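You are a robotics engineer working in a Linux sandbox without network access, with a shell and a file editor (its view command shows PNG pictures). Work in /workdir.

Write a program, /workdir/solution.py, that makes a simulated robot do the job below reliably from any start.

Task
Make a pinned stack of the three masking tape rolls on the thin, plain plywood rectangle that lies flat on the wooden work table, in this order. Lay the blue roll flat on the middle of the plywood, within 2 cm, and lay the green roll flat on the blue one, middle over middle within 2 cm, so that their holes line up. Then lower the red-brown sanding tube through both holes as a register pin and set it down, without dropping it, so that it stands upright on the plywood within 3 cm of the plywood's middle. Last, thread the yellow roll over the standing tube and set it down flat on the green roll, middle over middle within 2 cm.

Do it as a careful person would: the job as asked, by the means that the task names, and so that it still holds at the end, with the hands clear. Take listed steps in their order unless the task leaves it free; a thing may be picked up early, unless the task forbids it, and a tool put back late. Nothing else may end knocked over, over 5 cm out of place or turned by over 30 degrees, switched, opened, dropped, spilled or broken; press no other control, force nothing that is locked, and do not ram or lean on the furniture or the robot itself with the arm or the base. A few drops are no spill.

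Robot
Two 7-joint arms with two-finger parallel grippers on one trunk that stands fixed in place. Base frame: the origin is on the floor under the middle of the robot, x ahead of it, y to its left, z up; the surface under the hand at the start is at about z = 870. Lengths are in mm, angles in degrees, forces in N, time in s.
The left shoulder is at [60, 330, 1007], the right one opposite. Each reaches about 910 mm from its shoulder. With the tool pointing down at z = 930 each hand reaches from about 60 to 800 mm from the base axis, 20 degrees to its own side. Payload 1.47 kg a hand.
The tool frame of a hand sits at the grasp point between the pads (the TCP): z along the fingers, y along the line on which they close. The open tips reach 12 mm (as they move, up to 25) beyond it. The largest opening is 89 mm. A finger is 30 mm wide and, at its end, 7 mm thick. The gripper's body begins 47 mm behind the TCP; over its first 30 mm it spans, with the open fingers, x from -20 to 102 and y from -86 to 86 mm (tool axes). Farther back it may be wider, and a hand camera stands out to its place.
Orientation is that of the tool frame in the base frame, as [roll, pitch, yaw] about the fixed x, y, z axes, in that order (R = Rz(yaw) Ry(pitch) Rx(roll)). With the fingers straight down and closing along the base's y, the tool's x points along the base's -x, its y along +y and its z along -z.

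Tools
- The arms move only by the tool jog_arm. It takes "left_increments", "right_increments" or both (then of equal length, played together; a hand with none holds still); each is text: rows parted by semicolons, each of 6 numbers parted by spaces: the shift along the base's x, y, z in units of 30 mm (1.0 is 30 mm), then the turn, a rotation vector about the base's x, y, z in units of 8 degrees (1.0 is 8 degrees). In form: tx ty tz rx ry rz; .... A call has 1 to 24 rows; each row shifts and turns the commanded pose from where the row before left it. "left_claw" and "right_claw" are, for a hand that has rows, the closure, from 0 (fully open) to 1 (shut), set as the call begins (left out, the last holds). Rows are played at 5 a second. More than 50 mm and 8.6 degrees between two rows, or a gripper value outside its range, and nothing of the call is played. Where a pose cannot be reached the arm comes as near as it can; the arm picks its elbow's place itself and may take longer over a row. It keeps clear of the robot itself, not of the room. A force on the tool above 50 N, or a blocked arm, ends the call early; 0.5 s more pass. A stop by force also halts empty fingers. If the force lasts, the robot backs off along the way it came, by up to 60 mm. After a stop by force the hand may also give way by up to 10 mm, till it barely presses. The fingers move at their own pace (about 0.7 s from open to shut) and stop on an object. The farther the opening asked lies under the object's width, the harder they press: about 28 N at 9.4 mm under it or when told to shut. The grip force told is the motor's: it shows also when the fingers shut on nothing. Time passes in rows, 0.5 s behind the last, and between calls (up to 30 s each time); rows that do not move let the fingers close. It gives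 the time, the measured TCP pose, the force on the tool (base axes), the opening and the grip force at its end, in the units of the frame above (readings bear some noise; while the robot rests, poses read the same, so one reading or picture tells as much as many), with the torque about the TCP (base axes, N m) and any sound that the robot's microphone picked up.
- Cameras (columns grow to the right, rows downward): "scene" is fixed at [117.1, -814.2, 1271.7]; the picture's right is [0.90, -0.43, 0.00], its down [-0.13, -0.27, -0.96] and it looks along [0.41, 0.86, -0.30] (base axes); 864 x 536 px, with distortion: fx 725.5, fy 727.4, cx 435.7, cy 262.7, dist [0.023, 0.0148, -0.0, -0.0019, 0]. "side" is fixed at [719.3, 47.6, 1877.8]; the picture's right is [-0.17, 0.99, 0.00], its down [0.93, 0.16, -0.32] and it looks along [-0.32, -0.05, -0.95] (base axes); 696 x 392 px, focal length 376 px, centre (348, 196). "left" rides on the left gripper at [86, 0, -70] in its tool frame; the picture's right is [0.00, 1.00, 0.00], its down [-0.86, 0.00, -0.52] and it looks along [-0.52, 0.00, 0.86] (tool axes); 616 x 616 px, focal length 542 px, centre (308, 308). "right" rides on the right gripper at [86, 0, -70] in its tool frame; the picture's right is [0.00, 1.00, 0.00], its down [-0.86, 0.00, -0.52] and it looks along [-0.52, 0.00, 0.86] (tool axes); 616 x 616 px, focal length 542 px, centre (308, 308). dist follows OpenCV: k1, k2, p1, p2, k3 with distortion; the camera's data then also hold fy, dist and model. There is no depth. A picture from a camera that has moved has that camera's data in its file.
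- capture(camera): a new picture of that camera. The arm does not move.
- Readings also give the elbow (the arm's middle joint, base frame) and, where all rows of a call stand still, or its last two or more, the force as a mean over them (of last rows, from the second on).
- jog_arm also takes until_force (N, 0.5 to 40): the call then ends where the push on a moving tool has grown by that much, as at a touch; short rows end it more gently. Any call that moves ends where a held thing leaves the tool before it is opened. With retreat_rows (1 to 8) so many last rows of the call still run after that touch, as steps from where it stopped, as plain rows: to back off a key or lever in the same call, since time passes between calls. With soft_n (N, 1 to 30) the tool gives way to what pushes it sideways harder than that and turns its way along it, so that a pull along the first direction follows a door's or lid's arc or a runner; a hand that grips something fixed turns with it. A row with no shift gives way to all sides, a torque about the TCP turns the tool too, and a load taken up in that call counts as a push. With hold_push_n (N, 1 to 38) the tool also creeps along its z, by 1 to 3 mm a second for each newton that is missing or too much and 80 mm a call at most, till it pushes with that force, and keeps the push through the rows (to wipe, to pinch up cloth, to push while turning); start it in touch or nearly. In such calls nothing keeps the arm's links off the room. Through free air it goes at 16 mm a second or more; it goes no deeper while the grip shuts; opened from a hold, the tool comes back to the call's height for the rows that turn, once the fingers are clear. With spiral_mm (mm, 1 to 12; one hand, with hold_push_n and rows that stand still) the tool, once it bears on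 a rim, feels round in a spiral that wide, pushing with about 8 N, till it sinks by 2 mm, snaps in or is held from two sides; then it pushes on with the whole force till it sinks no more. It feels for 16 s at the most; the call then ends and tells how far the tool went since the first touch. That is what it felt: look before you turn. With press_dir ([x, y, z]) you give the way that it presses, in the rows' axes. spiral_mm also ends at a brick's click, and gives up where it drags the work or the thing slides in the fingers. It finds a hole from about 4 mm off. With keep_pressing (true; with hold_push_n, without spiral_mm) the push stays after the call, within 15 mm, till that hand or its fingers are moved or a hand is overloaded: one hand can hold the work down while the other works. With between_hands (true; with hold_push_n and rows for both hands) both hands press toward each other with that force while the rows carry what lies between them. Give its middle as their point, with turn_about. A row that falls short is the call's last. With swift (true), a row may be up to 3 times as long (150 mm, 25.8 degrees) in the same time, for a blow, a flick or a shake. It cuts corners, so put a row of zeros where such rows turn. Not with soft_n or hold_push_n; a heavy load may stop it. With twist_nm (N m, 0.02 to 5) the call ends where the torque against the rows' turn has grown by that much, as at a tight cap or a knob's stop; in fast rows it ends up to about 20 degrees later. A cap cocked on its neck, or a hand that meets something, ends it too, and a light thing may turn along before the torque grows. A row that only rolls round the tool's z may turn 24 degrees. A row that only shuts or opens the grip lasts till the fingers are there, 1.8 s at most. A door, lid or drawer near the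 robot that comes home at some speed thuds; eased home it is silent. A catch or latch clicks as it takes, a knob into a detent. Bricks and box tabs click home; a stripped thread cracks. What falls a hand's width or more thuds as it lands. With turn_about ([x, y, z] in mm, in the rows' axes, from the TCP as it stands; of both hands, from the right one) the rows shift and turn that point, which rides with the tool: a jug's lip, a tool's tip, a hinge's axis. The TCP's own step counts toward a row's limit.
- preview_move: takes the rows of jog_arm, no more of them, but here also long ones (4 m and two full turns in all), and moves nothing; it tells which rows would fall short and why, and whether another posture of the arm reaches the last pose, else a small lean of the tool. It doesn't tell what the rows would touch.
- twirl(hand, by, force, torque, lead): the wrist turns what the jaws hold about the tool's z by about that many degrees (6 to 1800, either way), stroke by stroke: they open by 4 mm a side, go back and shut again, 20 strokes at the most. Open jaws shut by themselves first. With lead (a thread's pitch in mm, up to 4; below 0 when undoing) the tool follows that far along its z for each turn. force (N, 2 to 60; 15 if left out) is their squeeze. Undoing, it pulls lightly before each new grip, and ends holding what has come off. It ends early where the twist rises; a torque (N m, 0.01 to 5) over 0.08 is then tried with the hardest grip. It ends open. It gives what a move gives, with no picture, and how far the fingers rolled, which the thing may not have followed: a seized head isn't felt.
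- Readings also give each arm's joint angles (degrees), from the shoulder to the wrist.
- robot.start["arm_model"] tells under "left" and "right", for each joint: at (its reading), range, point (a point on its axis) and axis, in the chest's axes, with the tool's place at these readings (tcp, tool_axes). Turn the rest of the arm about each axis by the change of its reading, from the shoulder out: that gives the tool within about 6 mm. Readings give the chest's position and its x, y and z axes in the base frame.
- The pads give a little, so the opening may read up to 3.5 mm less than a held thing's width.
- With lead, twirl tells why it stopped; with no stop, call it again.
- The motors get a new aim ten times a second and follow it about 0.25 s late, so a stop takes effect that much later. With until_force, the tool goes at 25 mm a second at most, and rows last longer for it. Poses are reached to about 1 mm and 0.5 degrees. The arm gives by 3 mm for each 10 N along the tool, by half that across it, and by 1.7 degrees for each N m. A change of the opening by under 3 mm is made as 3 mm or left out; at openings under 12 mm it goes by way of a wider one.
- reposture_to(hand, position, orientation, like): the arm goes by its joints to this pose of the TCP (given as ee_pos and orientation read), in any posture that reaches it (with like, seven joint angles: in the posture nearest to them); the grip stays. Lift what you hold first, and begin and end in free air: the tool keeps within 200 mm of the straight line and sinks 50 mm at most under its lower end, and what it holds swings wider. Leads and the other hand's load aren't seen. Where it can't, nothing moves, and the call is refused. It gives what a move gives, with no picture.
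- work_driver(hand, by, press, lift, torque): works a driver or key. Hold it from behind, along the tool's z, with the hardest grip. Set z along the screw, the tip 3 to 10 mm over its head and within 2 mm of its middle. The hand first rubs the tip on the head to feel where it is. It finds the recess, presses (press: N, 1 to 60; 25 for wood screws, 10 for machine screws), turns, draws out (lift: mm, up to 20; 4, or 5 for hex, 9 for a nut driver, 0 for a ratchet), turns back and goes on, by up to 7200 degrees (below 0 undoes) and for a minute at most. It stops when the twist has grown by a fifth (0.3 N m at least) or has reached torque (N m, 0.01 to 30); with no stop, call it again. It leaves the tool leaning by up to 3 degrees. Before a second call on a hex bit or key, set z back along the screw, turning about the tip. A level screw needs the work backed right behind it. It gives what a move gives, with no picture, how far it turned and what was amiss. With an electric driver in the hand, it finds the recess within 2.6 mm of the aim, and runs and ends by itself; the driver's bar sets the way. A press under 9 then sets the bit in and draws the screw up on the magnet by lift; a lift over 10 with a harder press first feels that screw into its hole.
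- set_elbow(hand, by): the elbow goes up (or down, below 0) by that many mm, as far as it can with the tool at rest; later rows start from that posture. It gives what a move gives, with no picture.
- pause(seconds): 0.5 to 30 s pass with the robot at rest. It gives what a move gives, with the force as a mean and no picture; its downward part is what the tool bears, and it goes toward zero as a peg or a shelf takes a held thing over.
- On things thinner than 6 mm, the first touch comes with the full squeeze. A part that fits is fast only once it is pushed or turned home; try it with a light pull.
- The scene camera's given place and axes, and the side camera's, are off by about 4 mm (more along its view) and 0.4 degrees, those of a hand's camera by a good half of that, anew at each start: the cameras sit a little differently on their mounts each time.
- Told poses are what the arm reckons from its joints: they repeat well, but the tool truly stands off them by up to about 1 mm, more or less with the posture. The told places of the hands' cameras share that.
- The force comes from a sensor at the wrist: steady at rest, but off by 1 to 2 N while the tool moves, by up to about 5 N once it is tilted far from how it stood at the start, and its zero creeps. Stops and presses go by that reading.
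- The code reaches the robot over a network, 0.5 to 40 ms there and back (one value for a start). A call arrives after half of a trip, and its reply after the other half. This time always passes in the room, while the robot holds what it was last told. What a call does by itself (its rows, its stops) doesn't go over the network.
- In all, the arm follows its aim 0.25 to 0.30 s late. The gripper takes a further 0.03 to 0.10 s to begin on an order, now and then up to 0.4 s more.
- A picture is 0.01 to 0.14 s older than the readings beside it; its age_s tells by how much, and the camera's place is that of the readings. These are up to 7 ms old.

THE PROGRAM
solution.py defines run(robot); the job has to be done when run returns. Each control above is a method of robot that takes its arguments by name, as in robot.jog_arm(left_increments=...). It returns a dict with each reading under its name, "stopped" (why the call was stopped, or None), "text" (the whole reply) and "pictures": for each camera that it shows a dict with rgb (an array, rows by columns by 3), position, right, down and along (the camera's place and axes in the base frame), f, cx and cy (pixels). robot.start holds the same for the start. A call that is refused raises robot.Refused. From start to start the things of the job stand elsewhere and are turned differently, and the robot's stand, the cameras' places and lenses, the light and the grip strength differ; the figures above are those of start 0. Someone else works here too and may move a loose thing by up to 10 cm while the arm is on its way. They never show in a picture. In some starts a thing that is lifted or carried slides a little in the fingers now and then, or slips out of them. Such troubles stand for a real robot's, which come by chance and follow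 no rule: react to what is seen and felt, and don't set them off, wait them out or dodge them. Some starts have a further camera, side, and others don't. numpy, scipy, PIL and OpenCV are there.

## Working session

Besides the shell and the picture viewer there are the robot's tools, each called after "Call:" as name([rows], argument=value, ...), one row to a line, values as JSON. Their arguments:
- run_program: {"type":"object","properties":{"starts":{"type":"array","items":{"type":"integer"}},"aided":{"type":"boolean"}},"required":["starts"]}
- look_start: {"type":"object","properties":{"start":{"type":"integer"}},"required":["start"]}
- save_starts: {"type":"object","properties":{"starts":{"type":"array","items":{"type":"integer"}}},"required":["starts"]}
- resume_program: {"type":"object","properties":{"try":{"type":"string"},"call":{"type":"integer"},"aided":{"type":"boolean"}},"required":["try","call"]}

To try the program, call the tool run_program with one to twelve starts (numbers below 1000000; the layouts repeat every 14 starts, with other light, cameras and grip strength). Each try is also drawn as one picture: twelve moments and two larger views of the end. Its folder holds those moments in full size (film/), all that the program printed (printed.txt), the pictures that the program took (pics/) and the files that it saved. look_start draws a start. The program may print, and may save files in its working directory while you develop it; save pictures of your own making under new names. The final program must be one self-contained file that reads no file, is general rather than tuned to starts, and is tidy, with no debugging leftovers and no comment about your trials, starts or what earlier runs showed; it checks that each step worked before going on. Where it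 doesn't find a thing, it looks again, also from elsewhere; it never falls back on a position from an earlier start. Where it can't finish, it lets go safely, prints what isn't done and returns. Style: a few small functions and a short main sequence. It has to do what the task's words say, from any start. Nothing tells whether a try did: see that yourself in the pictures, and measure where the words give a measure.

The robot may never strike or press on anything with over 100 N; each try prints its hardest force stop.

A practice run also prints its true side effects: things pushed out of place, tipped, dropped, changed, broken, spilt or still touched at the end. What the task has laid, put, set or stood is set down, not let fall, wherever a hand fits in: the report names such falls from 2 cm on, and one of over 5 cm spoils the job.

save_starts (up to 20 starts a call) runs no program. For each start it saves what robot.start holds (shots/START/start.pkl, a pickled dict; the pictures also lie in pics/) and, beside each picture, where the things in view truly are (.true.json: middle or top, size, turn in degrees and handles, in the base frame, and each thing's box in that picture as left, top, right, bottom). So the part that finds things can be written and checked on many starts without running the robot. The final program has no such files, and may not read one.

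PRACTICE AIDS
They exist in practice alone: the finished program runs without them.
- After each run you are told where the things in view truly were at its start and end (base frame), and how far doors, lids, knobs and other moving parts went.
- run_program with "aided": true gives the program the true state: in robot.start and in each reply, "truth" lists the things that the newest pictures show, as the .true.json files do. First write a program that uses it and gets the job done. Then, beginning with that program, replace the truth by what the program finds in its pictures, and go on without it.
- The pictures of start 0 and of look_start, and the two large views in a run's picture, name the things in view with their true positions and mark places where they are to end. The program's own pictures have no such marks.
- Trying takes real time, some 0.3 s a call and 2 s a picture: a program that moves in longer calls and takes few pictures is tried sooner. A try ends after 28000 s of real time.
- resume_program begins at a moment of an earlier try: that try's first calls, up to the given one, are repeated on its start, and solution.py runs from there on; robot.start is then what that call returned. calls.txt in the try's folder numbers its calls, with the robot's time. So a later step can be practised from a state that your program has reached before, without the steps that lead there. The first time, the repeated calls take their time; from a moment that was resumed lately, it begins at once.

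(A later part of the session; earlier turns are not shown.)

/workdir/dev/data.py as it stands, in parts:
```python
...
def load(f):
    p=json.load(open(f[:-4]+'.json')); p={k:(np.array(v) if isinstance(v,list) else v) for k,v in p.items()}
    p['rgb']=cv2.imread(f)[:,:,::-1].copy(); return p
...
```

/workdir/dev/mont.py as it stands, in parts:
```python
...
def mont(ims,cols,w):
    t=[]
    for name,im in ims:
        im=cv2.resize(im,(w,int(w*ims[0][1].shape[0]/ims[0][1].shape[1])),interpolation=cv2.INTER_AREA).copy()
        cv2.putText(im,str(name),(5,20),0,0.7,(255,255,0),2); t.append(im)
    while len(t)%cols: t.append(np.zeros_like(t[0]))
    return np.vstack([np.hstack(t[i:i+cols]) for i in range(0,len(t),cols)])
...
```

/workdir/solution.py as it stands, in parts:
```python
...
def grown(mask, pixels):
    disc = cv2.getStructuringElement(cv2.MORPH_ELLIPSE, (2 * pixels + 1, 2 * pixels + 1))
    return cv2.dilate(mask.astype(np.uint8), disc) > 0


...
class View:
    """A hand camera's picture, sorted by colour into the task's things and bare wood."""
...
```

```bash
cd /workdir; cat runs/004_start1/log.txt; echo ------; cat runs/004_start5/log.txt; echo -----; cat runs/004_start8/log.txt; ls runs/004_start1/pics | head -80
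```

```text
#12 t17.9 survey: sheet [358. -90. 876.] views 2 blue[659 -168 882]0; green[671 -10 882]0; tube[390 172 925]0; yellow[537 141 882]0
#13 t17.9 choose_grip: blue right (15, 20, 1, 1)
#17 t26.4 track: blue[658 -170 882] lean0.0 err[-0.8 1.3 0.0] tilt0
#20 t31.8 track: blue[658 -170 882] lean0.0 err[-1.1 1.4 0.0] tilt0
#25 t38.5 check_load: blue[653 -171 904] lean2.3 err[-2.8 0.9 -4.4] tilt1 held[-6.3 42.9 23.3] w18.7 g27.0
#26 t38.5 choose_heading: -60
#26 t38.5 carrying_height: 1005.0
#30 t44.3 check_load: blue[359 -89 1018] lean2.0 err[1.7 2.8 -5.4] tilt3 held[-5.5 41.7 24.0] w18.7 g27.5
#34 t51.3 check_load: blue[357 -90 903] lean1.8 err[0.8 2.1 -4.6] tilt5 held[-5.8 42.4 23.8] w18.7 g27.0
   #35 t54.5 stopped: stopped in row 13 (right hand): the force on the tool changed by as much as was asked; the commanded pose now lies on the row's line, as far along as the tool got F [-0.1, -0.3, 0.5] w 18.7 []
#35 t54.5 lower_until_borne: bottom-seat -2.6 J[33 3 15 124 -23 66 121]
#44 t64.2 survey: sheet [358. -90. 876.] views 2 blue[356 -89 888]0; green[671 -10 882]0; tube[390 172 925]0; yellow[537 141 882]0
#45 t64.2 choose_grip: green right (30, 20, 1, 1)
#49 t73.5 track: green[672 -13 882] lean0.0 err[-1.5 1.1 0.0] tilt0
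#52 t79.7 track: green[672 -13 882] lean0.0 err[-1.8 0.8 0.0] tilt0
#57 t87.0 check_load: green[667 -15 903] lean3.4 err[-2.7 -0.3 -3.7] tilt1 held[-6.0 42.9 23.3] w18.7 g27.5
#58 t87.0 choose_heading: -40
#58 t87.0 carrying_height: 1005.0
#62 t92.8 check_load: green[357 -89 1018] lean1.2 err[0.7 2.1 -3.6] tilt5 held[-4.7 42.0 23.4] w18.7 g27.5
#62 t92.8 track: blue[357 -90 888] lean0.0 err[1.3 2.1 0.0] tilt0
#66 t99.1 check_load: green[357 -90 927] lean1.7 err[1.1 2.4 -2.8] tilt5 held[-4.5 42.0 22.5] w18.7 g27.2
   #67 t102.0 stopped: stopped in row 11 (right hand): the force on the tool changed by as much as was asked; the commanded pose now lies on the row's line, as far along as the tool got F [-0.3, 0.1, 0.8] w 18.7 []
#67 t102.0 lower_until_borne: bottom-seat 0.1 J[62 -3 -11 128 -26 63 105]
#76 t111.6 survey: sheet [358. -90. 876.] views 2 blue[356 -88 888]0; green[355 -88 912]0; tube[390 172 925]0; yellow[537 141 882]0
#77 t111.6 choose_grip: tube right (30, 20, 0, 1)
#81 t120.2 track: tube[390 168 925] lean0.0 err[-2.0 0.9 0.0] tilt0
#84 t126.4 track: tube[390 168 925] lean0.0 err[-1.9 0.8 0.0] tilt0
#89 t133.1 check_load: tube[391 169 953] lean1.6 err[0.3 1.7 3.3] tilt0 held[-6.9 -0.9 40.8] w36.7 g19.6
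#90 t133.1 choose_heading: -60
#90 t133.1 carrying_height: 1005.0
#94 t139.1 check_load: tube[363 -88 1060] lean0.4 err[3.5 -0.5 4.5] tilt2 held[-4.8 -2.2 40.0] w36.7 g20.4
#94 t139.1 track: green[358 -89 912] lean0.0 err[1.8 1.9 0.0] tilt0
#98 t144.4 check_load: tube[364 -89 993] lean0.3 err[3.0 -0.3 4.1] tilt2 held[-5.2 -2.2 40.3] w36.7 g20.1
#98 t144.4 track: green[358 -89 912] lean0.0 err[1.6 1.7 0.0] tilt0
#102 t148.9 check_load: tube[368 -91 945] lean5.5 err[6.8 -3.3 5.0] tilt1 held[-1.8 -4.0 41.6] w36.7 g20.2
   #103 t151.3 stopped: stopped in row 9 (right hand): the force on the tool changed by as much as was asked; the commanded pose now lies on the row's line, as far along as the tool got F [-0.3, 0.3, 0.2] w 36.7 []
#103 t151.3 lower_until_borne: bottom-seat 3.2 J[71 -12 -19 127 -24 73 122]
#128 t183.6 survey: sheet [358. -90. 876.] views 4 blue[357 -88 888]0; green[355 -88 912]0; tube[362 -90 931]0; yellow[537 141 882]0
#129 t183.6 choose_grip: yellow right (45, 38, 1, 1)
#133 t193.2 track: yellow[537 137 882] lean0.0 err[-1.9 0.9 0.0] tilt0
#136 t198.4 track: yellow[537 136 882] lean0.0 err[-1.9 0.5 0.0] tilt0
#141 t205.1 check_load: yellow[536 139 907] lean6.5 err[-1.5 0.9 -0.9] tilt1 held[-6.8 42.2 21.2] w20.1 g28.1
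#142 t205.1 choose_heading: -30
#142 t205.1 carrying_height: 1005.0
#146 t210.9 check_load: yellow[363 -78 1018] lean1.2 err[2.0 2.9 -0.6] tilt8 held[-5.6 41.2 21.0] w20.1 g27.7
#146 t210.9 track: tube[364 -87 931] lean0.0 err[2.1 3.1 0.0] tilt0
#150 t213.8 check_load: yellow[364 -76 1009] lean1.4 err[2.6 1.6 -2.5] tilt8 held[-6.3 41.7 22.6] w20.1 g28.2
#150 t213.8 track: tube[364 -87 931] lean0.0 err[2.4 3.2 0.0] tilt0
#154 t218.6 check_load: yellow[364 -76 953] lean2.8 err[2.0 2.0 0.3] tilt6 held[-5.1 41.5 20.4] w20.1 g27.6
   #155 t221.5 stopped: stopped in row 11 (right hand): the force on the tool changed by as much as was asked; the commanded pose now lies on the row's line, as far along as the tool got F [-0.3, 0.3, -0.9] w 20.1 []
#155 t221.5 lower_until_borne: bottom-seat 2.2 J[147 42 -98 128 4 57 78]
#180 t251.2 survey: sheet [356. -90. 876.] views 4 blue[359 -88 888]0; green[356 -90 912]0; tube[361 -91 931]0; yellow[362 -74 936]0
#181 t251.2 choose_grip: yellow left (-45, 38, 1, 1)
#185 t257.6 track: yellow[363 -74 936] lean0.0 err[0.8 2.8 0.0] tilt0
#188 t263.0 track: yellow[363 -74 936] lean0.0 err[0.9 2.6 0.0] tilt0
#193 t269.7 check_load: yellow[365 -72 961] lean5.0 err[2.7 2.6 -0.4] tilt1 held[-9.4 41.4 21.9] w18.0 g25.2
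#194 t269.7 choose_heading: -30
#194 t269.7 carrying_height: 1005.0
#198 t273.4 check_load: yellow[361 -80 1017] lean1.5 err[2.2 3.9 -1.2] tilt6 held[-8.9 41.5 21.8] w18.0 g25.3
#198 t273.4 track: tube[363 -86 931] lean0.0 err[1.1 4.4 0.0] tilt0
#202 t276.3 check_load: yellow[363 -76 1011] lean0.4 err[2.0 3.4 -1.6] tilt6 held[-9.3 41.5 22.1] w18.0 g25.3
#202 t276.3 track: tube[363 -85 931] lean0.0 err[1.4 4.5 0.0] tilt0
#206 t281.4 check_load: yellow[363 -74 951] lean0.5 err[2.1 3.1 -1.3] tilt7 held[-9.0 41.4 21.8] w18.0 g25.8
   #207 t284.0 stopped: stopped in row 10 (left hand): the force on the tool changed by as much as was asked; the commanded pose now lies on the row's line, as far along as the tool got F [2.7, 0.2, -0.4] w 18.0 []
#207 t284.0 lower_until_borne: bottom-seat 3.4 J[16 -16 36 153 8 -1 14]
#232 t313.6 survey: sheet [358. -88. 876.] views 4 blue[356 -88 888]0; green[357 -88 912]0; tube[362 -91 931]0; yellow[361 -73 936]0
The stack is complete.
------
#12 t18.5 survey: sheet [316.  -6. 876.] views 2 blue[564 -119 882]0; green[562 4 882]0; tube[488 209 925]0; yellow[712 166 882]0
#13 t18.5 choose_grip: blue right (45, 20, 1, 1)
#17 t27.0 track: blue[561 -120 882] lean0.0 err[-0.5 4.4 0.0] tilt0
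#20 t32.4 track: blue[561 -120 882] lean0.0 err[-0.4 4.0 0.0] tilt0
#25 t39.0 check_load: blue[561 -117 906] lean2.8 err[-0.3 4.0 -1.3] tilt0 held[0.2 41.7 24.3] w19.2 g25.6
#26 t39.0 choose_heading: 40
#26 t39.0 carrying_height: 1005.0
#30 t44.9 check_load: blue[316 -6 1017] lean2.1 err[-0.2 4.5 -0.9] tilt3 held[0.5 41.0 23.4] w19.2 g25.9
#34 t52.0 check_load: blue[316 -6 902] lean1.1 err[0.1 4.0 -1.8] tilt5 held[0.2 41.3 24.4] w19.2 g25.6
   #35 t54.9 stopped: stopped in row 10 (right hand): the force on the tool changed by as much as was asked; the commanded pose now lies on the row's line, as far along as the tool got F [-1.0, -0.9, -0.5] w 19.2 []
#35 t54.9 lower_until_borne: bottom-seat 1.5 J[37 -19 25 152 -9 26 30]
#92 t125.0 survey: sheet None views 8 
not found blue
-----
#12 t18.5 survey: sheet [450.  60. 876.] views 2 blue[655 -152 882]0; green[620 15 882]0; tube[553 229 925]0; yellow[687 177 882]0
#13 t18.5 choose_grip: blue right (30, 20, 1, 1)
#17 t27.1 track: blue[654 -152 882] lean0.0 err[-1.0 0.5 0.0] tilt0
#20 t32.4 track: blue[654 -152 882] lean0.0 err[-0.7 0.8 0.0] tilt0
#25 t39.1 check_load: blue[653 -153 906] lean3.7 err[-0.6 0.8 -1.0] tilt0 held[-1.6 44.2 23.3] w15.6 g13.2
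#26 t39.1 choose_heading: 100
#26 t39.1 carrying_height: 945.0
#30 t44.4 check_load: blue[450 59 956] lean0.8 err[-2.2 -0.7 -0.7] tilt4 held[-2.5 43.1 23.2] w15.6 g13.3
#34 t49.1 check_load: blue[451 59 901] lean0.4 err[-1.3 -0.7 -2.2] tilt3 held[-2.9 43.5 24.0] w15.6 g12.4
   #35 t52.0 stopped: stopped in row 11 (right hand): the force on the tool changed by as much as was asked; the commanded pose now lies on the row's line, as far along as the tool got F [0.1, -0.3, 0.3] w 15.6 []
#35 t52.0 lower_until_borne: bottom-seat -0.1 J[17 4 27 127 22 37 -73]
#44 t63.1 survey: sheet [450.  60. 876.] views 2 blue[451 61 888]0; green[620 15 882]0; tube[553 229 925]0; yellow[687 177 882]0
#45 t63.1 choose_grip: green left (-30, 20, -1, 1)
#49 t72.6 track: green[620 15 882] lean0.0 err[-0.4 1.4 0.0] tilt0
#52 t78.9 track: green[620 15 882] lean0.0 err[-0.3 1.4 0.0] tilt0
#57 t86.0 check_load: green[616 19 906] lean0.9 err[-0.7 1.1 -2.0] tilt1 held[-4.7 -45.3 22.8] w18.3 g20.0
#58 t86.0 choose_heading: -10
#58 t86.0 carrying_height: 945.0
#62 t90.5 check_load: green[451 61 958] lean1.5 err[-0.9 1.1 -2.3] tilt2 held[-4.2 -45.4 22.8] w18.3 g19.7
#62 t90.5 track: blue[451 62 888] lean0.0 err[-1.1 1.5 0.0] tilt0
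#66 t94.5 check_load: green[450 62 925] lean0.3 err[-0.7 0.7 -2.8] tilt3 held[-4.7 -45.4 23.3] w18.3 g19.3
   #67 t97.5 stopped: stopped in row 11 (left hand): the force on the tool changed by as much as was asked; the commanded pose now lies on the row's line, as far along as the tool got F [-0.7, 0.1, -0.2] w 18.3 []
#67 t97.5 lower_until_borne: bottom-seat -0.3 J[23 -4 20 132 -20 36 49]
#76 t107.4 survey: sheet [450.  62. 876.] views 2 blue[451 61 888]0; green[451 61 912]0; tube[553 229 925]0; yellow[686 177 882]0
#77 t107.4 choose_grip: tube right (75, 30, 0, 1)
#81 t116.1 track: tube[552 228 925] lean0.0 err[-1.5 -0.0 0.0] tilt0
#84 t121.6 track: tube[552 228 925] lean0.0 err[-1.6 -0.1 0.0] tilt0
#89 t129.0 check_load: tube[552 229 953] lean1.6 err[-0.8 0.2 2.8] tilt1 held[-11.8 -0.4 40.3] w37.2 g19.0
#90 t129.0 choose_heading: 150
#90 t129.0 carrying_height: 1005.0
#94 t134.9 check_load: tube[456 60 1060] lean1.0 err[-1.0 -1.7 2.2] tilt2 held[-11.6 -1.7 40.7] w37.2 g19.0
#94 t134.9 track: green[450 59 912] lean0.0 err[-0.5 -1.5 0.0] tilt0
#98 t140.3 check_load: tube[455 58 994] lean0.1 err[-1.3 -1.7 2.4] tilt1 held[-11.1 -1.8 40.6] w37.2 g19.2
#98 t140.3 track: green[450 59 912] lean0.0 err[-0.8 -1.2 0.0] tilt0
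#102 t145.0 check_load: tube[457 59 947] lean2.8 err[-1.4 -1.0 5.4] tilt0 held[-10.5 -1.7 38.4] w37.2 g19.6
   #103 t147.6 stopped: stopped in row 9 (right hand): the force on the tool changed by as much as was asked; the commanded pose now lies on the row's line, as far along as the tool got F [-0.8, 0.8, 0.6] w 37.2 []
#103 t147.6 lower_until_borne: bottom-seat 3.9 J[-9 45 64 80 -10 84 -100]
#112 t159.7 survey: sheet [450.  62. 876.] views 2 blue[452 61 888]0; green[452 61 912]0; tube[457 61 931]0; yellow[686 177 882]0
#113 t159.7 choose_grip: yellow left (0, 38, -1, 1)
#117 t167.6 track: yellow[687 176 882] lean0.0 err[-0.7 1.3 0.0] tilt0
#120 t173.2 track: yellow[687 176 882] lean0.0 err[-0.9 1.4 0.0] tilt0
the yellow roll is not held as it should be
000_left.json
000_left.png
000_right.json
000_right.png
000_scene.json
000_scene.png
000_side.json
000_side.png
012_left.json
012_left.png
014_right.json
014_right.png
020_right.json
020_right.png
024_right.json
024_right.png
030_right.json
030_right.png
036_right.json
036_right.png
041_right.json
041_right.png
051_left.json
051_left.png
053_right.json
053_right.png
060_right.json
060_right.png
064_right.json
064_right.png
070_right.json
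070_right.png
076_right.json
076_right.png
081_right.json
081_right.png
091_left.json
091_left.png
093_right.json
093_right.png
099_right.json
099_right.png
103_right.json
103_right.png
109_right.json
109_right.png
114_right.json
114_right.png
119_right.json
119_right.png
124_right.json
124_right.png
133_left.json
133_left.png
135_right.json
135_right.png
141_left.json
141_left.png
150_right.json
150_right.png
159_right.json
159_right.png
163_right.json
163_right.png
168_right.json
168_right.png
174_right.json
174_right.png
178_right.json
178_right.png
182_right.json
182_right.png
191_left.json
191_left.png
193_right.json
193_right.png
199_left.json
199_left.png
208_right.json
208_right.png
```

View /workdir/runs/004_start1/film.png

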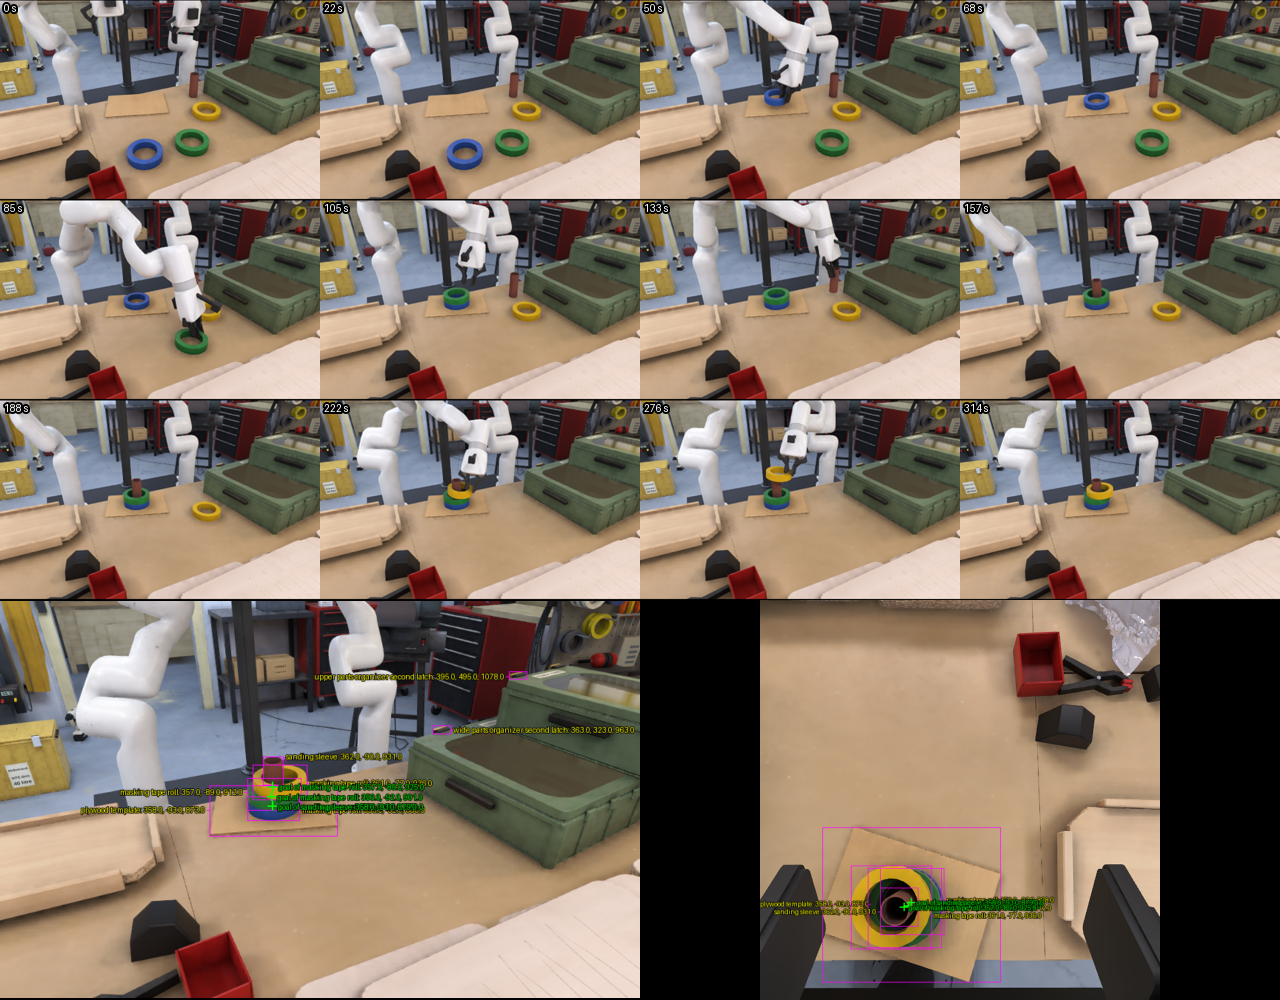

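```bash
cd /workdir; cat dev/mont.py dev/data.py; ls runs/004_start8/pics | tail -12; ls runs/004_start5/pics | grep png; python3 - <<'E'
import sys; sys.path.insert(0,'dev')
from mont import mont
import cv2, glob
fs=['runs/004_start1/pics/030_right.png','runs/004_start1/pics/041_right.png','runs/004_start1/pics/114_right.png','runs/004_start1/pics/124_right.png','runs/004_start1/pics/168_right.png','runs/004_start1/pics/182_right.png', sorted(glob.glob('runs/004_start8/pics/*.png'))[-1], 'runs/004_start1/pics/135_right.png', 'runs/004_start1/pics/133_left.png']
ims=[cv2.imread(f) for f in fs]
cv2.imwrite('dev/a.png', mont(ims,3,500))
E
```

```text
import pickle,sys,numpy as np,cv2
def mont(ims,cols,w):
    t=[]
    for name,im in ims:
        im=cv2.resize(im,(w,int(w*ims[0][1].shape[0]/ims[0][1].shape[1])),interpolation=cv2.INTER_AREA).copy()
        cv2.putText(im,str(name),(5,20),0,0.7,(255,255,0),2); t.append(im)
    while len(t)%cols: t.append(np.zeros_like(t[0]))
    return np.vstack([np.hstack(t[i:i+cols]) for i in range(0,len(t),cols)])
if __name__=='__main__':
    cam=sys.argv[1]; ids=list(map(int,sys.argv[4:]))
    ims=[(i,pickle.load(open(f'shots/{i}/start.pkl','rb'))['pictures'][cam]['rgb']) for i in ids]
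    cv2.imwrite(f'dev/m_{cam}.png',mont(ims,int(sys.argv[2]),int(sys.argv[3]))[:,:,::-1])
import glob,json,cv2,numpy as np,pickle
def load(f):
    p=json.load(open(f[:-4]+'.json')); p={k:(np.array(v) if isinstance(v,list) else v) for k,v in p.items()}
    p['rgb']=cv2.imread(f)[:,:,::-1].copy(); return p
def truth(i):
    th={}
    for j in (i%14,i%14+14):
      for f in glob.glob(f'/workdir/shots/{j}/pics/*.true.json'):
        for t in json.load(open(f))['things']: th[(t['name'],tuple(t['centre']))]=t
    rolls=sorted([t['centre'] for k,t in th.items() if 'roll' in k[0]],key=lambda c:c[1])
    out=dict(zip(('blue','green','yellow'),map(np.array,rolls)))
    for k,t in th.items():
        if 'sleeve' in k[0]: out['tube']=np.array(t['centre'])
        if 'plywood' in k[0]: out['plywood']=np.array(t['centre']); out['yaw']=t['yaw']
    return out
def overview():
    for d in sorted(glob.glob('/workdir/runs/003_start*')):
        i=int(d.split('start')[1])
        yield i,[load(sorted(glob.glob(f'{d}/pics/0*_{c}.png'))[1]) for c in ('left','right')]
124_right.json
124_right.png
133_left.json
133_left.png
135_right.json
135_right.png
141_left.json
141_left.png
144_left.json
144_left.png
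150_left.json
150_left.png
000_left.png
000_right.png
000_scene.png
000_side.png
012_left.png
014_right.png
020_right.png
024_right.png
030_right.png
036_right.png
041_right.png
051_left.png
053_right.png
059_left.png
068_right.png
078_left.png
088_right.png
097_left.png
107_right.pngTraceback (most recent call last):
  File "<stdin>", line 6, in <module>
  File "/workdir/dev/mont.py", line 4, in mont
    for name,im in ims:
        ^^^^^^^
ValueError: too many values to unpack (expected 2)
```

View /workdir/dev/a.png

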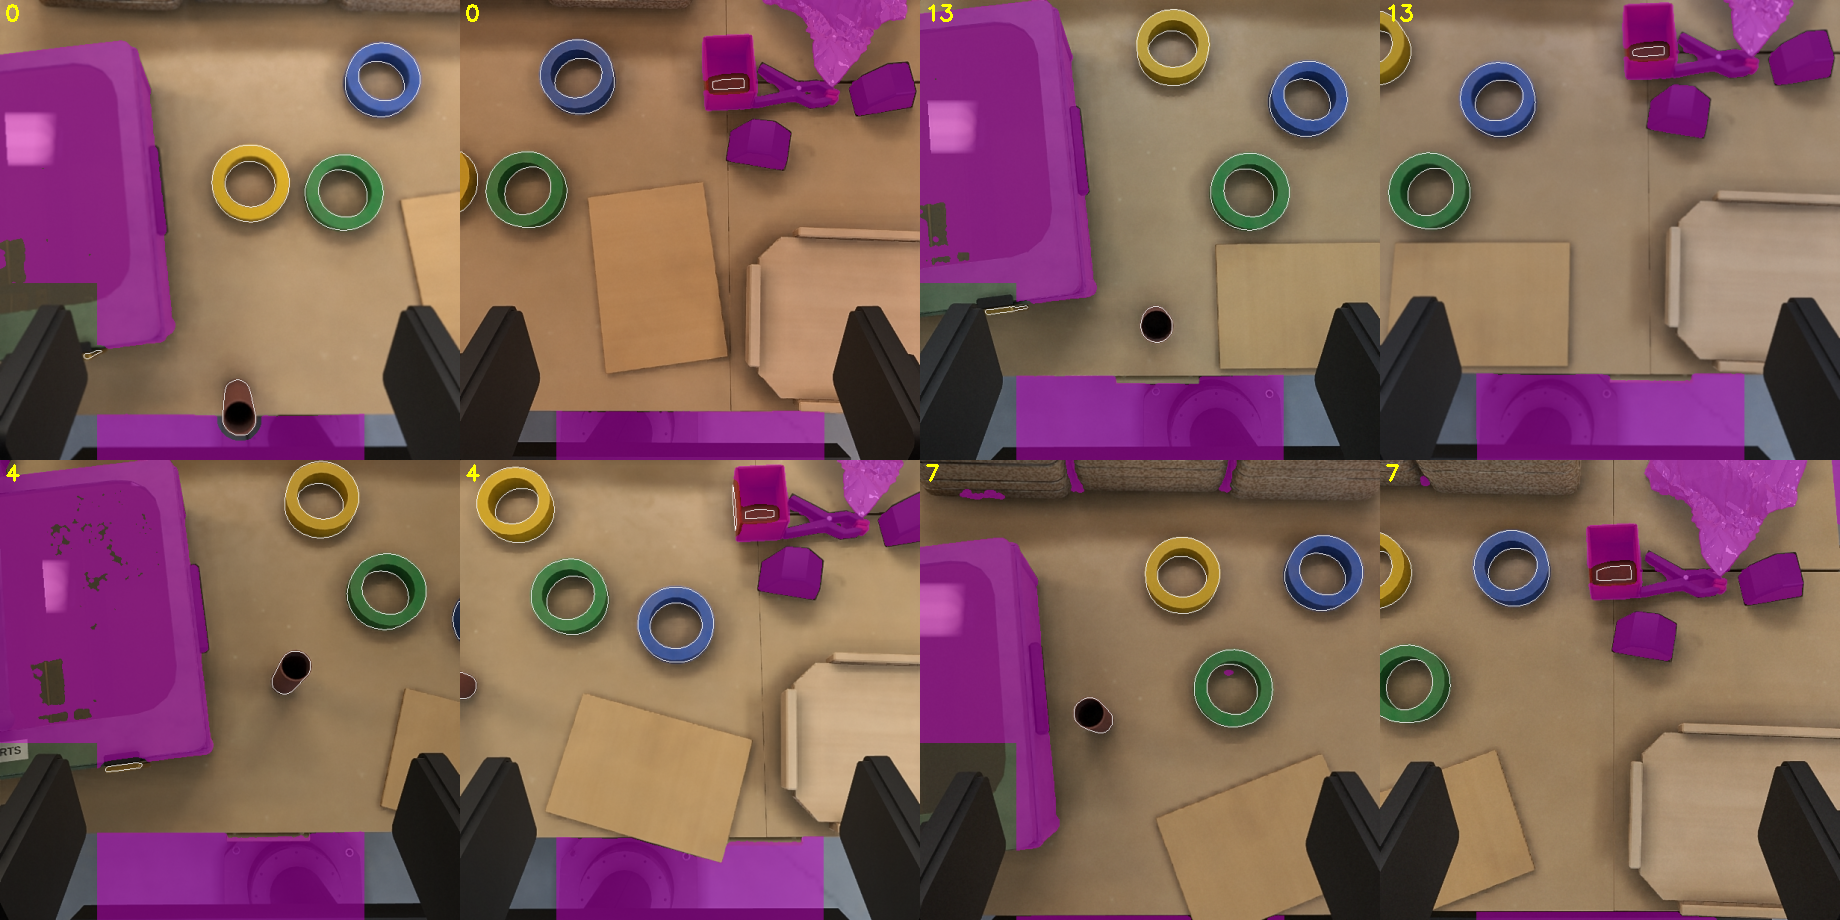

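```bash
cd /workdir; cat > dev/m.py <<'E'
#!/usr/bin/env python3
# usage: m.py cols width file...
import sys,cv2,os
sys.path.insert(0,'/workdir/dev')
from mont import mont
ims=[(f.replace('runs/','').replace('/pics','').replace('.png','').replace('_start',':'),cv2.imread(f)) for f in sys.argv[3:]]
cv2.imwrite('/workdir/dev/a.png',mont(ims,int(sys.argv[1]),int(sys.argv[2])))
E
chmod +x dev/m.py; P=runs/004_start1/pics; dev/m.py 3 500 $P/030_right.png $P/041_right.png $P/114_right.png $P/124_right.png $P/168_right.png $P/182_right.png runs/004_start8/pics/150_left.png $P/135_right.png $P/133_left.png
```

```text
(no output)
```

View /workdir/dev/a.png

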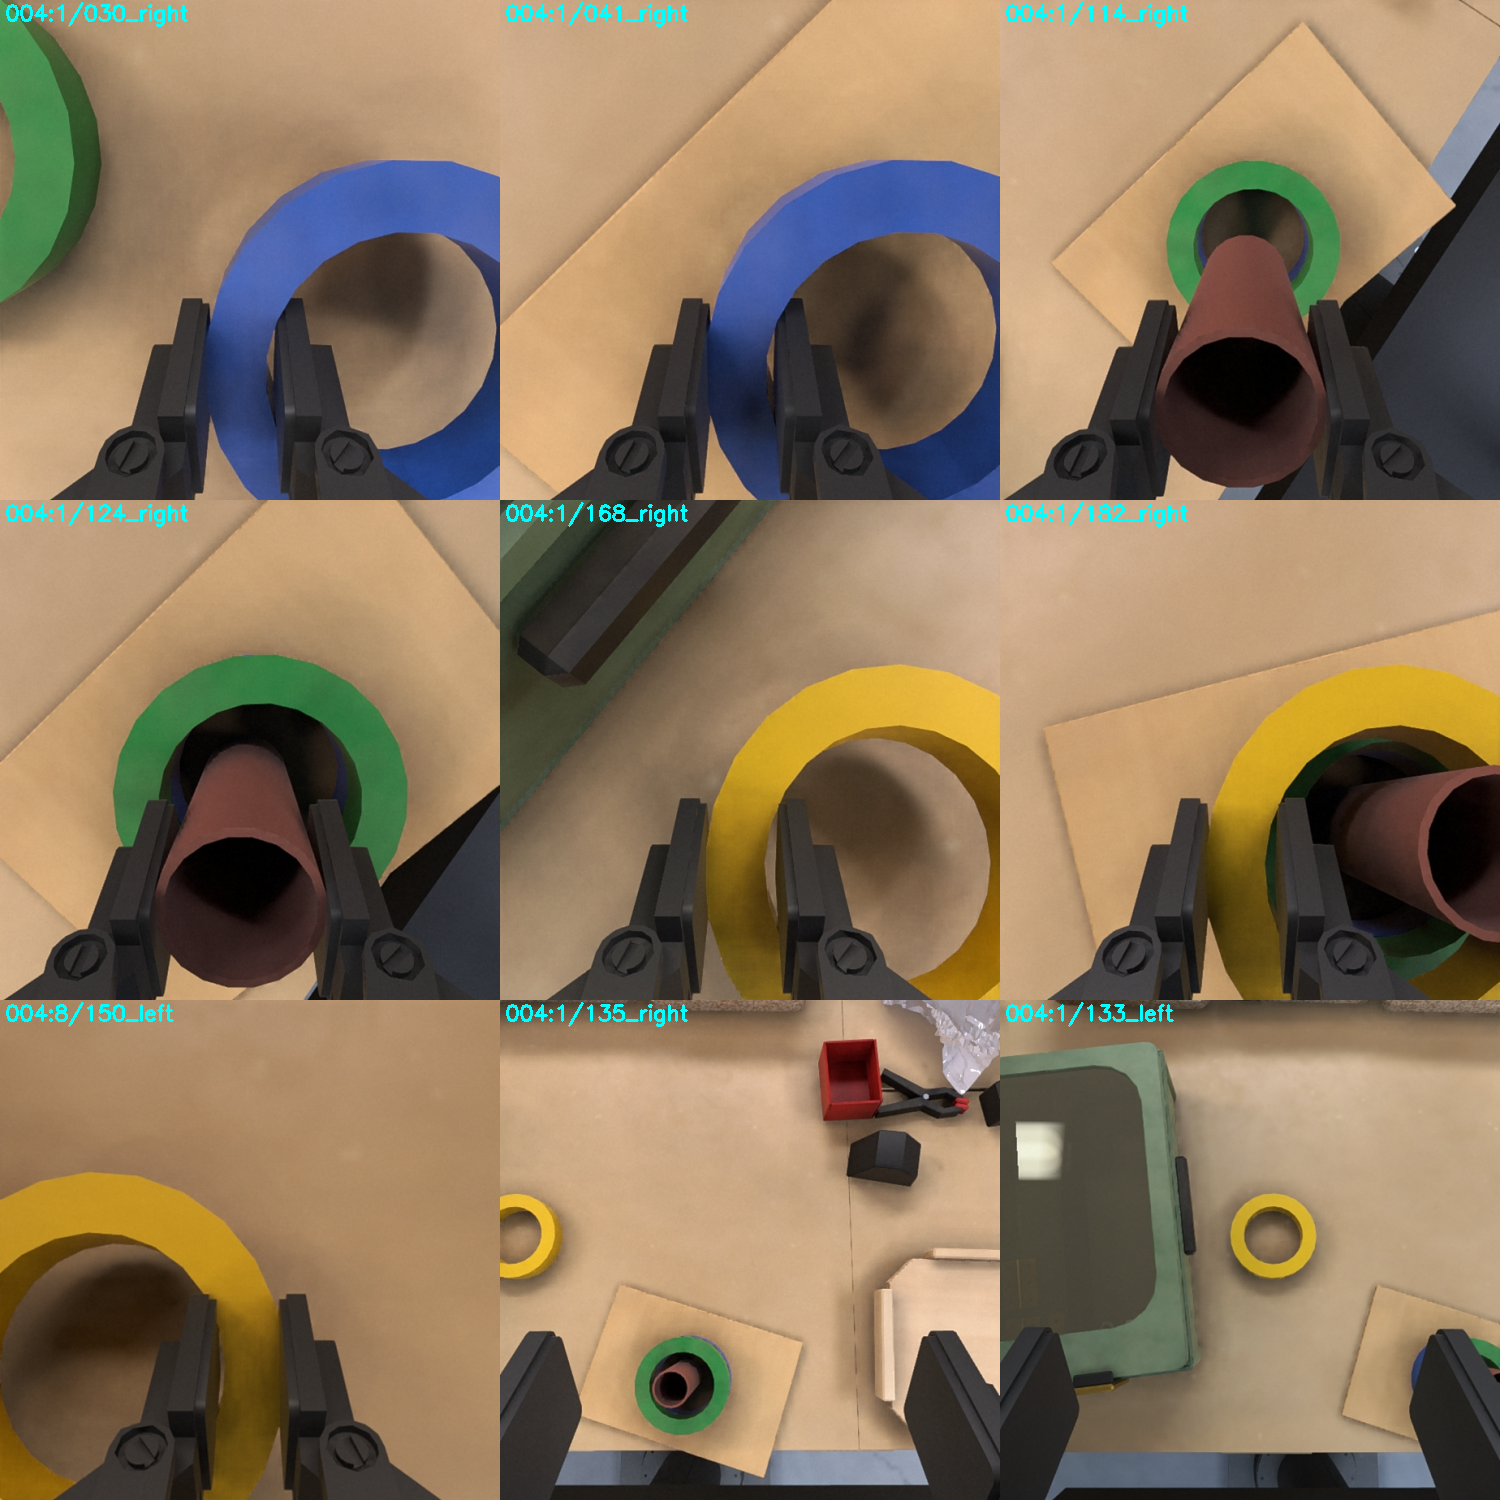

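```bash
cd /workdir; cat > dev/ov.py <<'E'
#!/usr/bin/env python3
# usage: ov.py cols width file...   masks drawn over pictures (cast from the run's first overview of that camera)
import sys,cv2,glob,os,numpy as np
sys.path[:0]=['/workdir/dev','/workdir']
from mont import mont
from data import load
import solution as S
def view(f):
    cam=f.split('_')[-1]
    first=sorted(glob.glob(os.path.dirname(f)+'/*_'+cam))[1]
    return S.View(load(f), S.View(load(first)).cast)
COL={'blue':(255,255,0),'green':(255,255,255),'yellow':(0,0,255),'tube':(0,255,0)}
def draw(f):
    v=view(f); im=cv2.imread(f)
    im[~v.wood & ~np.any(list(v.masks.values()),axis=0)]//=2
    for n,m in v.masks.items():
        cs,_=cv2.findContours(m.astype(np.uint8),cv2.RETR_LIST,cv2.CHAIN_APPROX_NONE); cv2.drawContours(im,cs,-1,COL[n],1)
    return im
if __name__=='__main__':
    ims=[(f.replace('runs/','').replace('/pics','').replace('.png','').replace('_start',':'),draw(f)) for f in sys.argv[3:]]
    cv2.imwrite('/workdir/dev/a.png',mont(ims,int(sys.argv[1]),int(sys.argv[2])))
E
chmod +x dev/ov.py; P=runs/004_start1/pics; dev/ov.py 3 616 runs/004_start8/pics/150_left.png $P/168_right.png $P/124_right.png $P/135_right.png $P/193_right.png runs/004_start5/pics/053_right.png
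```

```text
(no output)
```

View /workdir/dev/a.png

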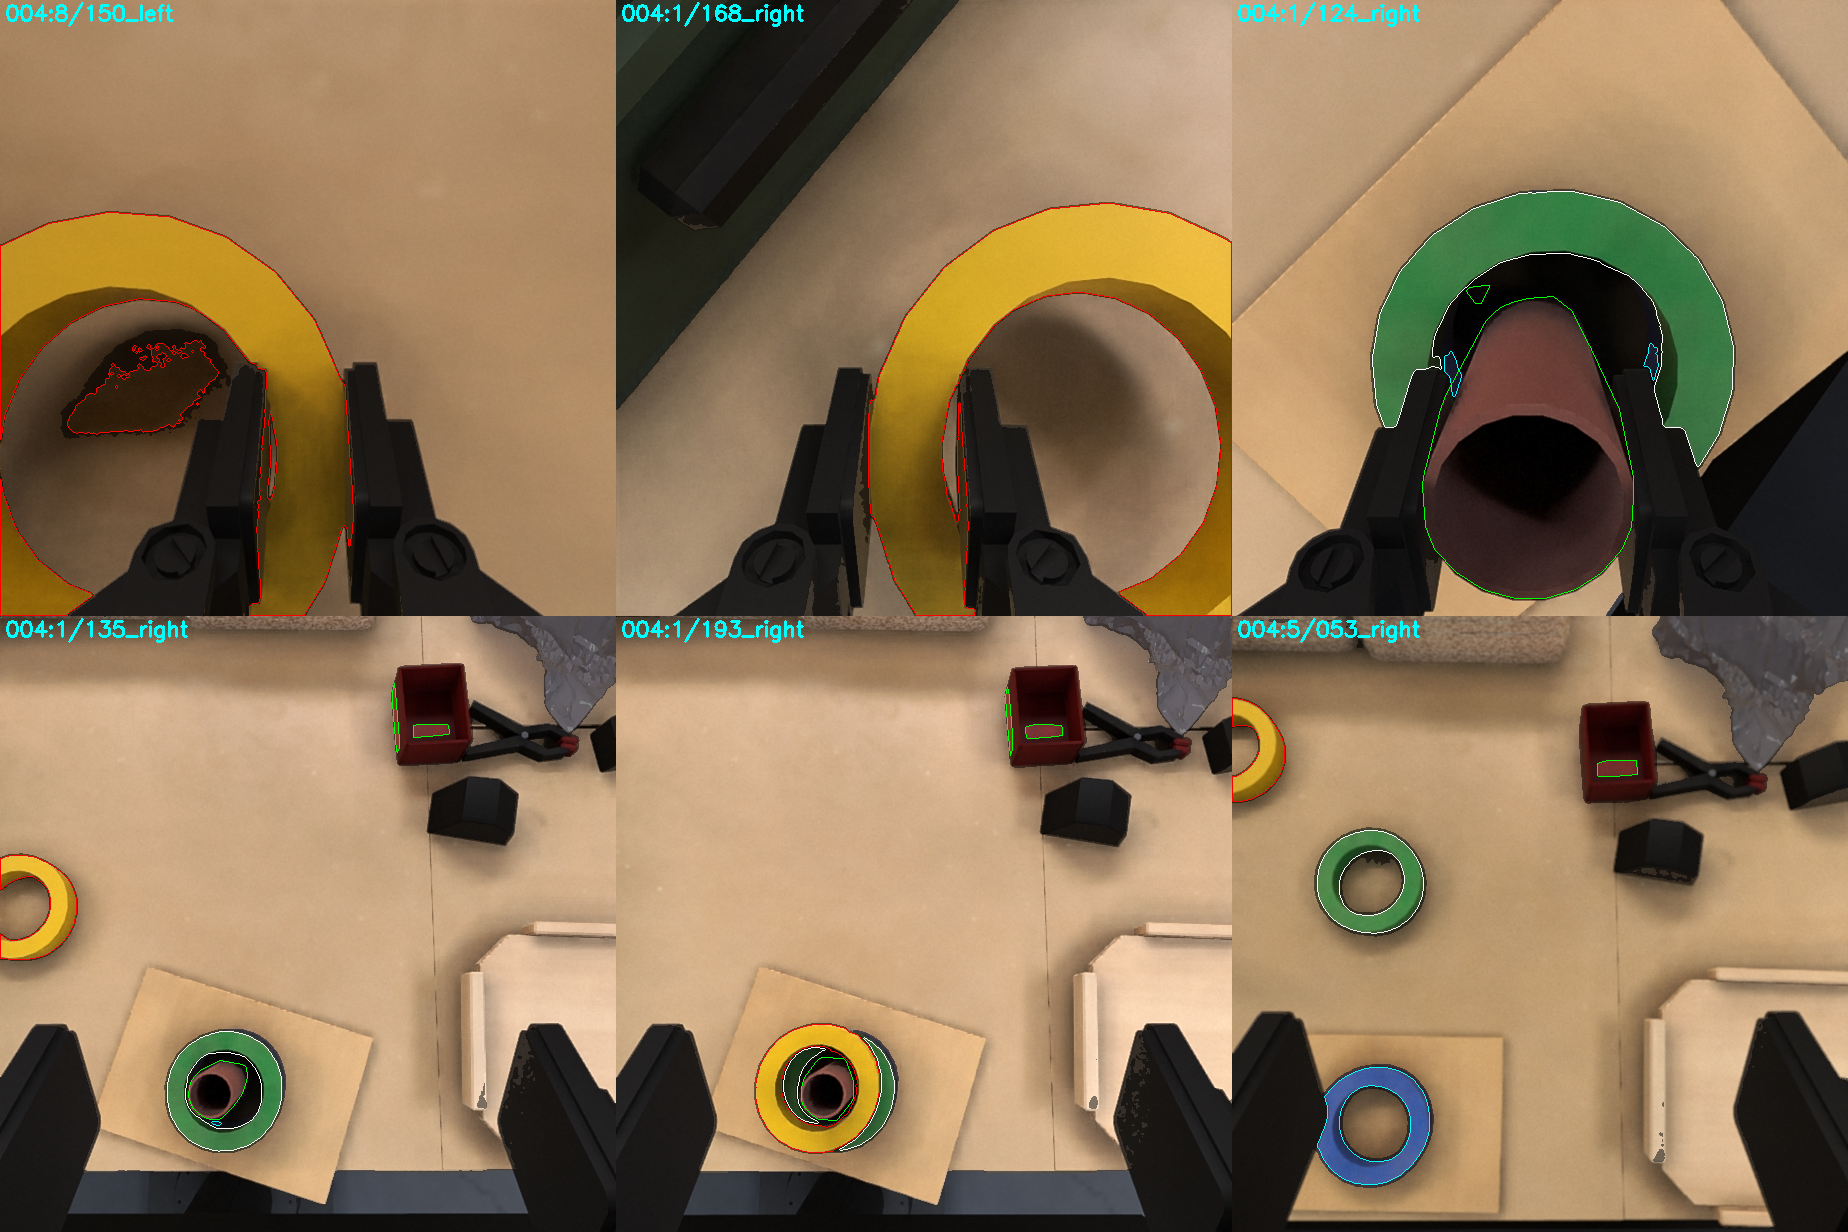

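```bash
cd /workdir; cat > dev/col3.py <<'E'
import sys,glob,cv2,numpy as np
sys.path[:0]=['/workdir/dev','/workdir']
from ov import view
from data import load
import solution as S
name=sys.argv[1]
tiles=[]
H=np.zeros((3,200,300))
for f in sorted(glob.glob(sys.argv[2]+'/pics/*_[lr]*.png')):
    if '/000_' in f: continue
    v=view(f); rgb=load(f)['rgb']
    logs=np.log(cv2.GaussianBlur(rgb.astype(np.float32),(0,0),1.2)+4); t=logs[...,:2]-logs[...,1:]-v.cast
    red,yel=t[...,0],t[...,1]
    core=~S.grown(~v.masks[name],3)
    if name=='yellow':
        sel=np.abs(red-0.28)<0.25; val=yel
    else:
        sel=(red>0.3)&(red<0.95); val=red-yel
    for k,m in enumerate((sel&~v.masks[name],sel&core)):
        H[k]+=np.histogram2d(v.light[m],val[m],bins=(200,300),range=((1.5,5.6),(-0.2,2.8 if name=='yellow' else 1.0)))[0]
im=(np.log1p(H)/np.log1p(H.max())*255).transpose(1,2,0).astype(np.uint8)[::-1]
im=cv2.resize(im,None,fx=3,fy=3,interpolation=0).copy()
hi=2.8 if name=='yellow' else 1.0
for x in np.arange(0,hi,0.2):
    px=int((x+0.2)/(hi+0.2)*900); cv2.line(im,(px,0),(px,600),(60,60,60)); cv2.putText(im,f'{x:.1f}',(px,595),0,0.4,(255,255,255))
for l in (10,15,20,30,50,80,130,200):
    py=600-int((np.log(l)-1.5)/4.1*600); cv2.line(im,(0,py),(900,py),(60,60,60)); cv2.putText(im,str(l),(0,py),0,0.4,(255,255,255))
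cv2.imwrite(f'dev/h_{name}.png',im)
E
python3 dev/col3.py yellow 'runs/004*'; python3 dev/col3.py tube 'runs/004*'; python3 -c "
import cv2,numpy as np
cv2.imwrite('dev/a.png',np.hstack([cv2.imread('dev/h_yellow.png'),cv2.imread('dev/h_tube.png')]))"
```

```text
(no output)
```

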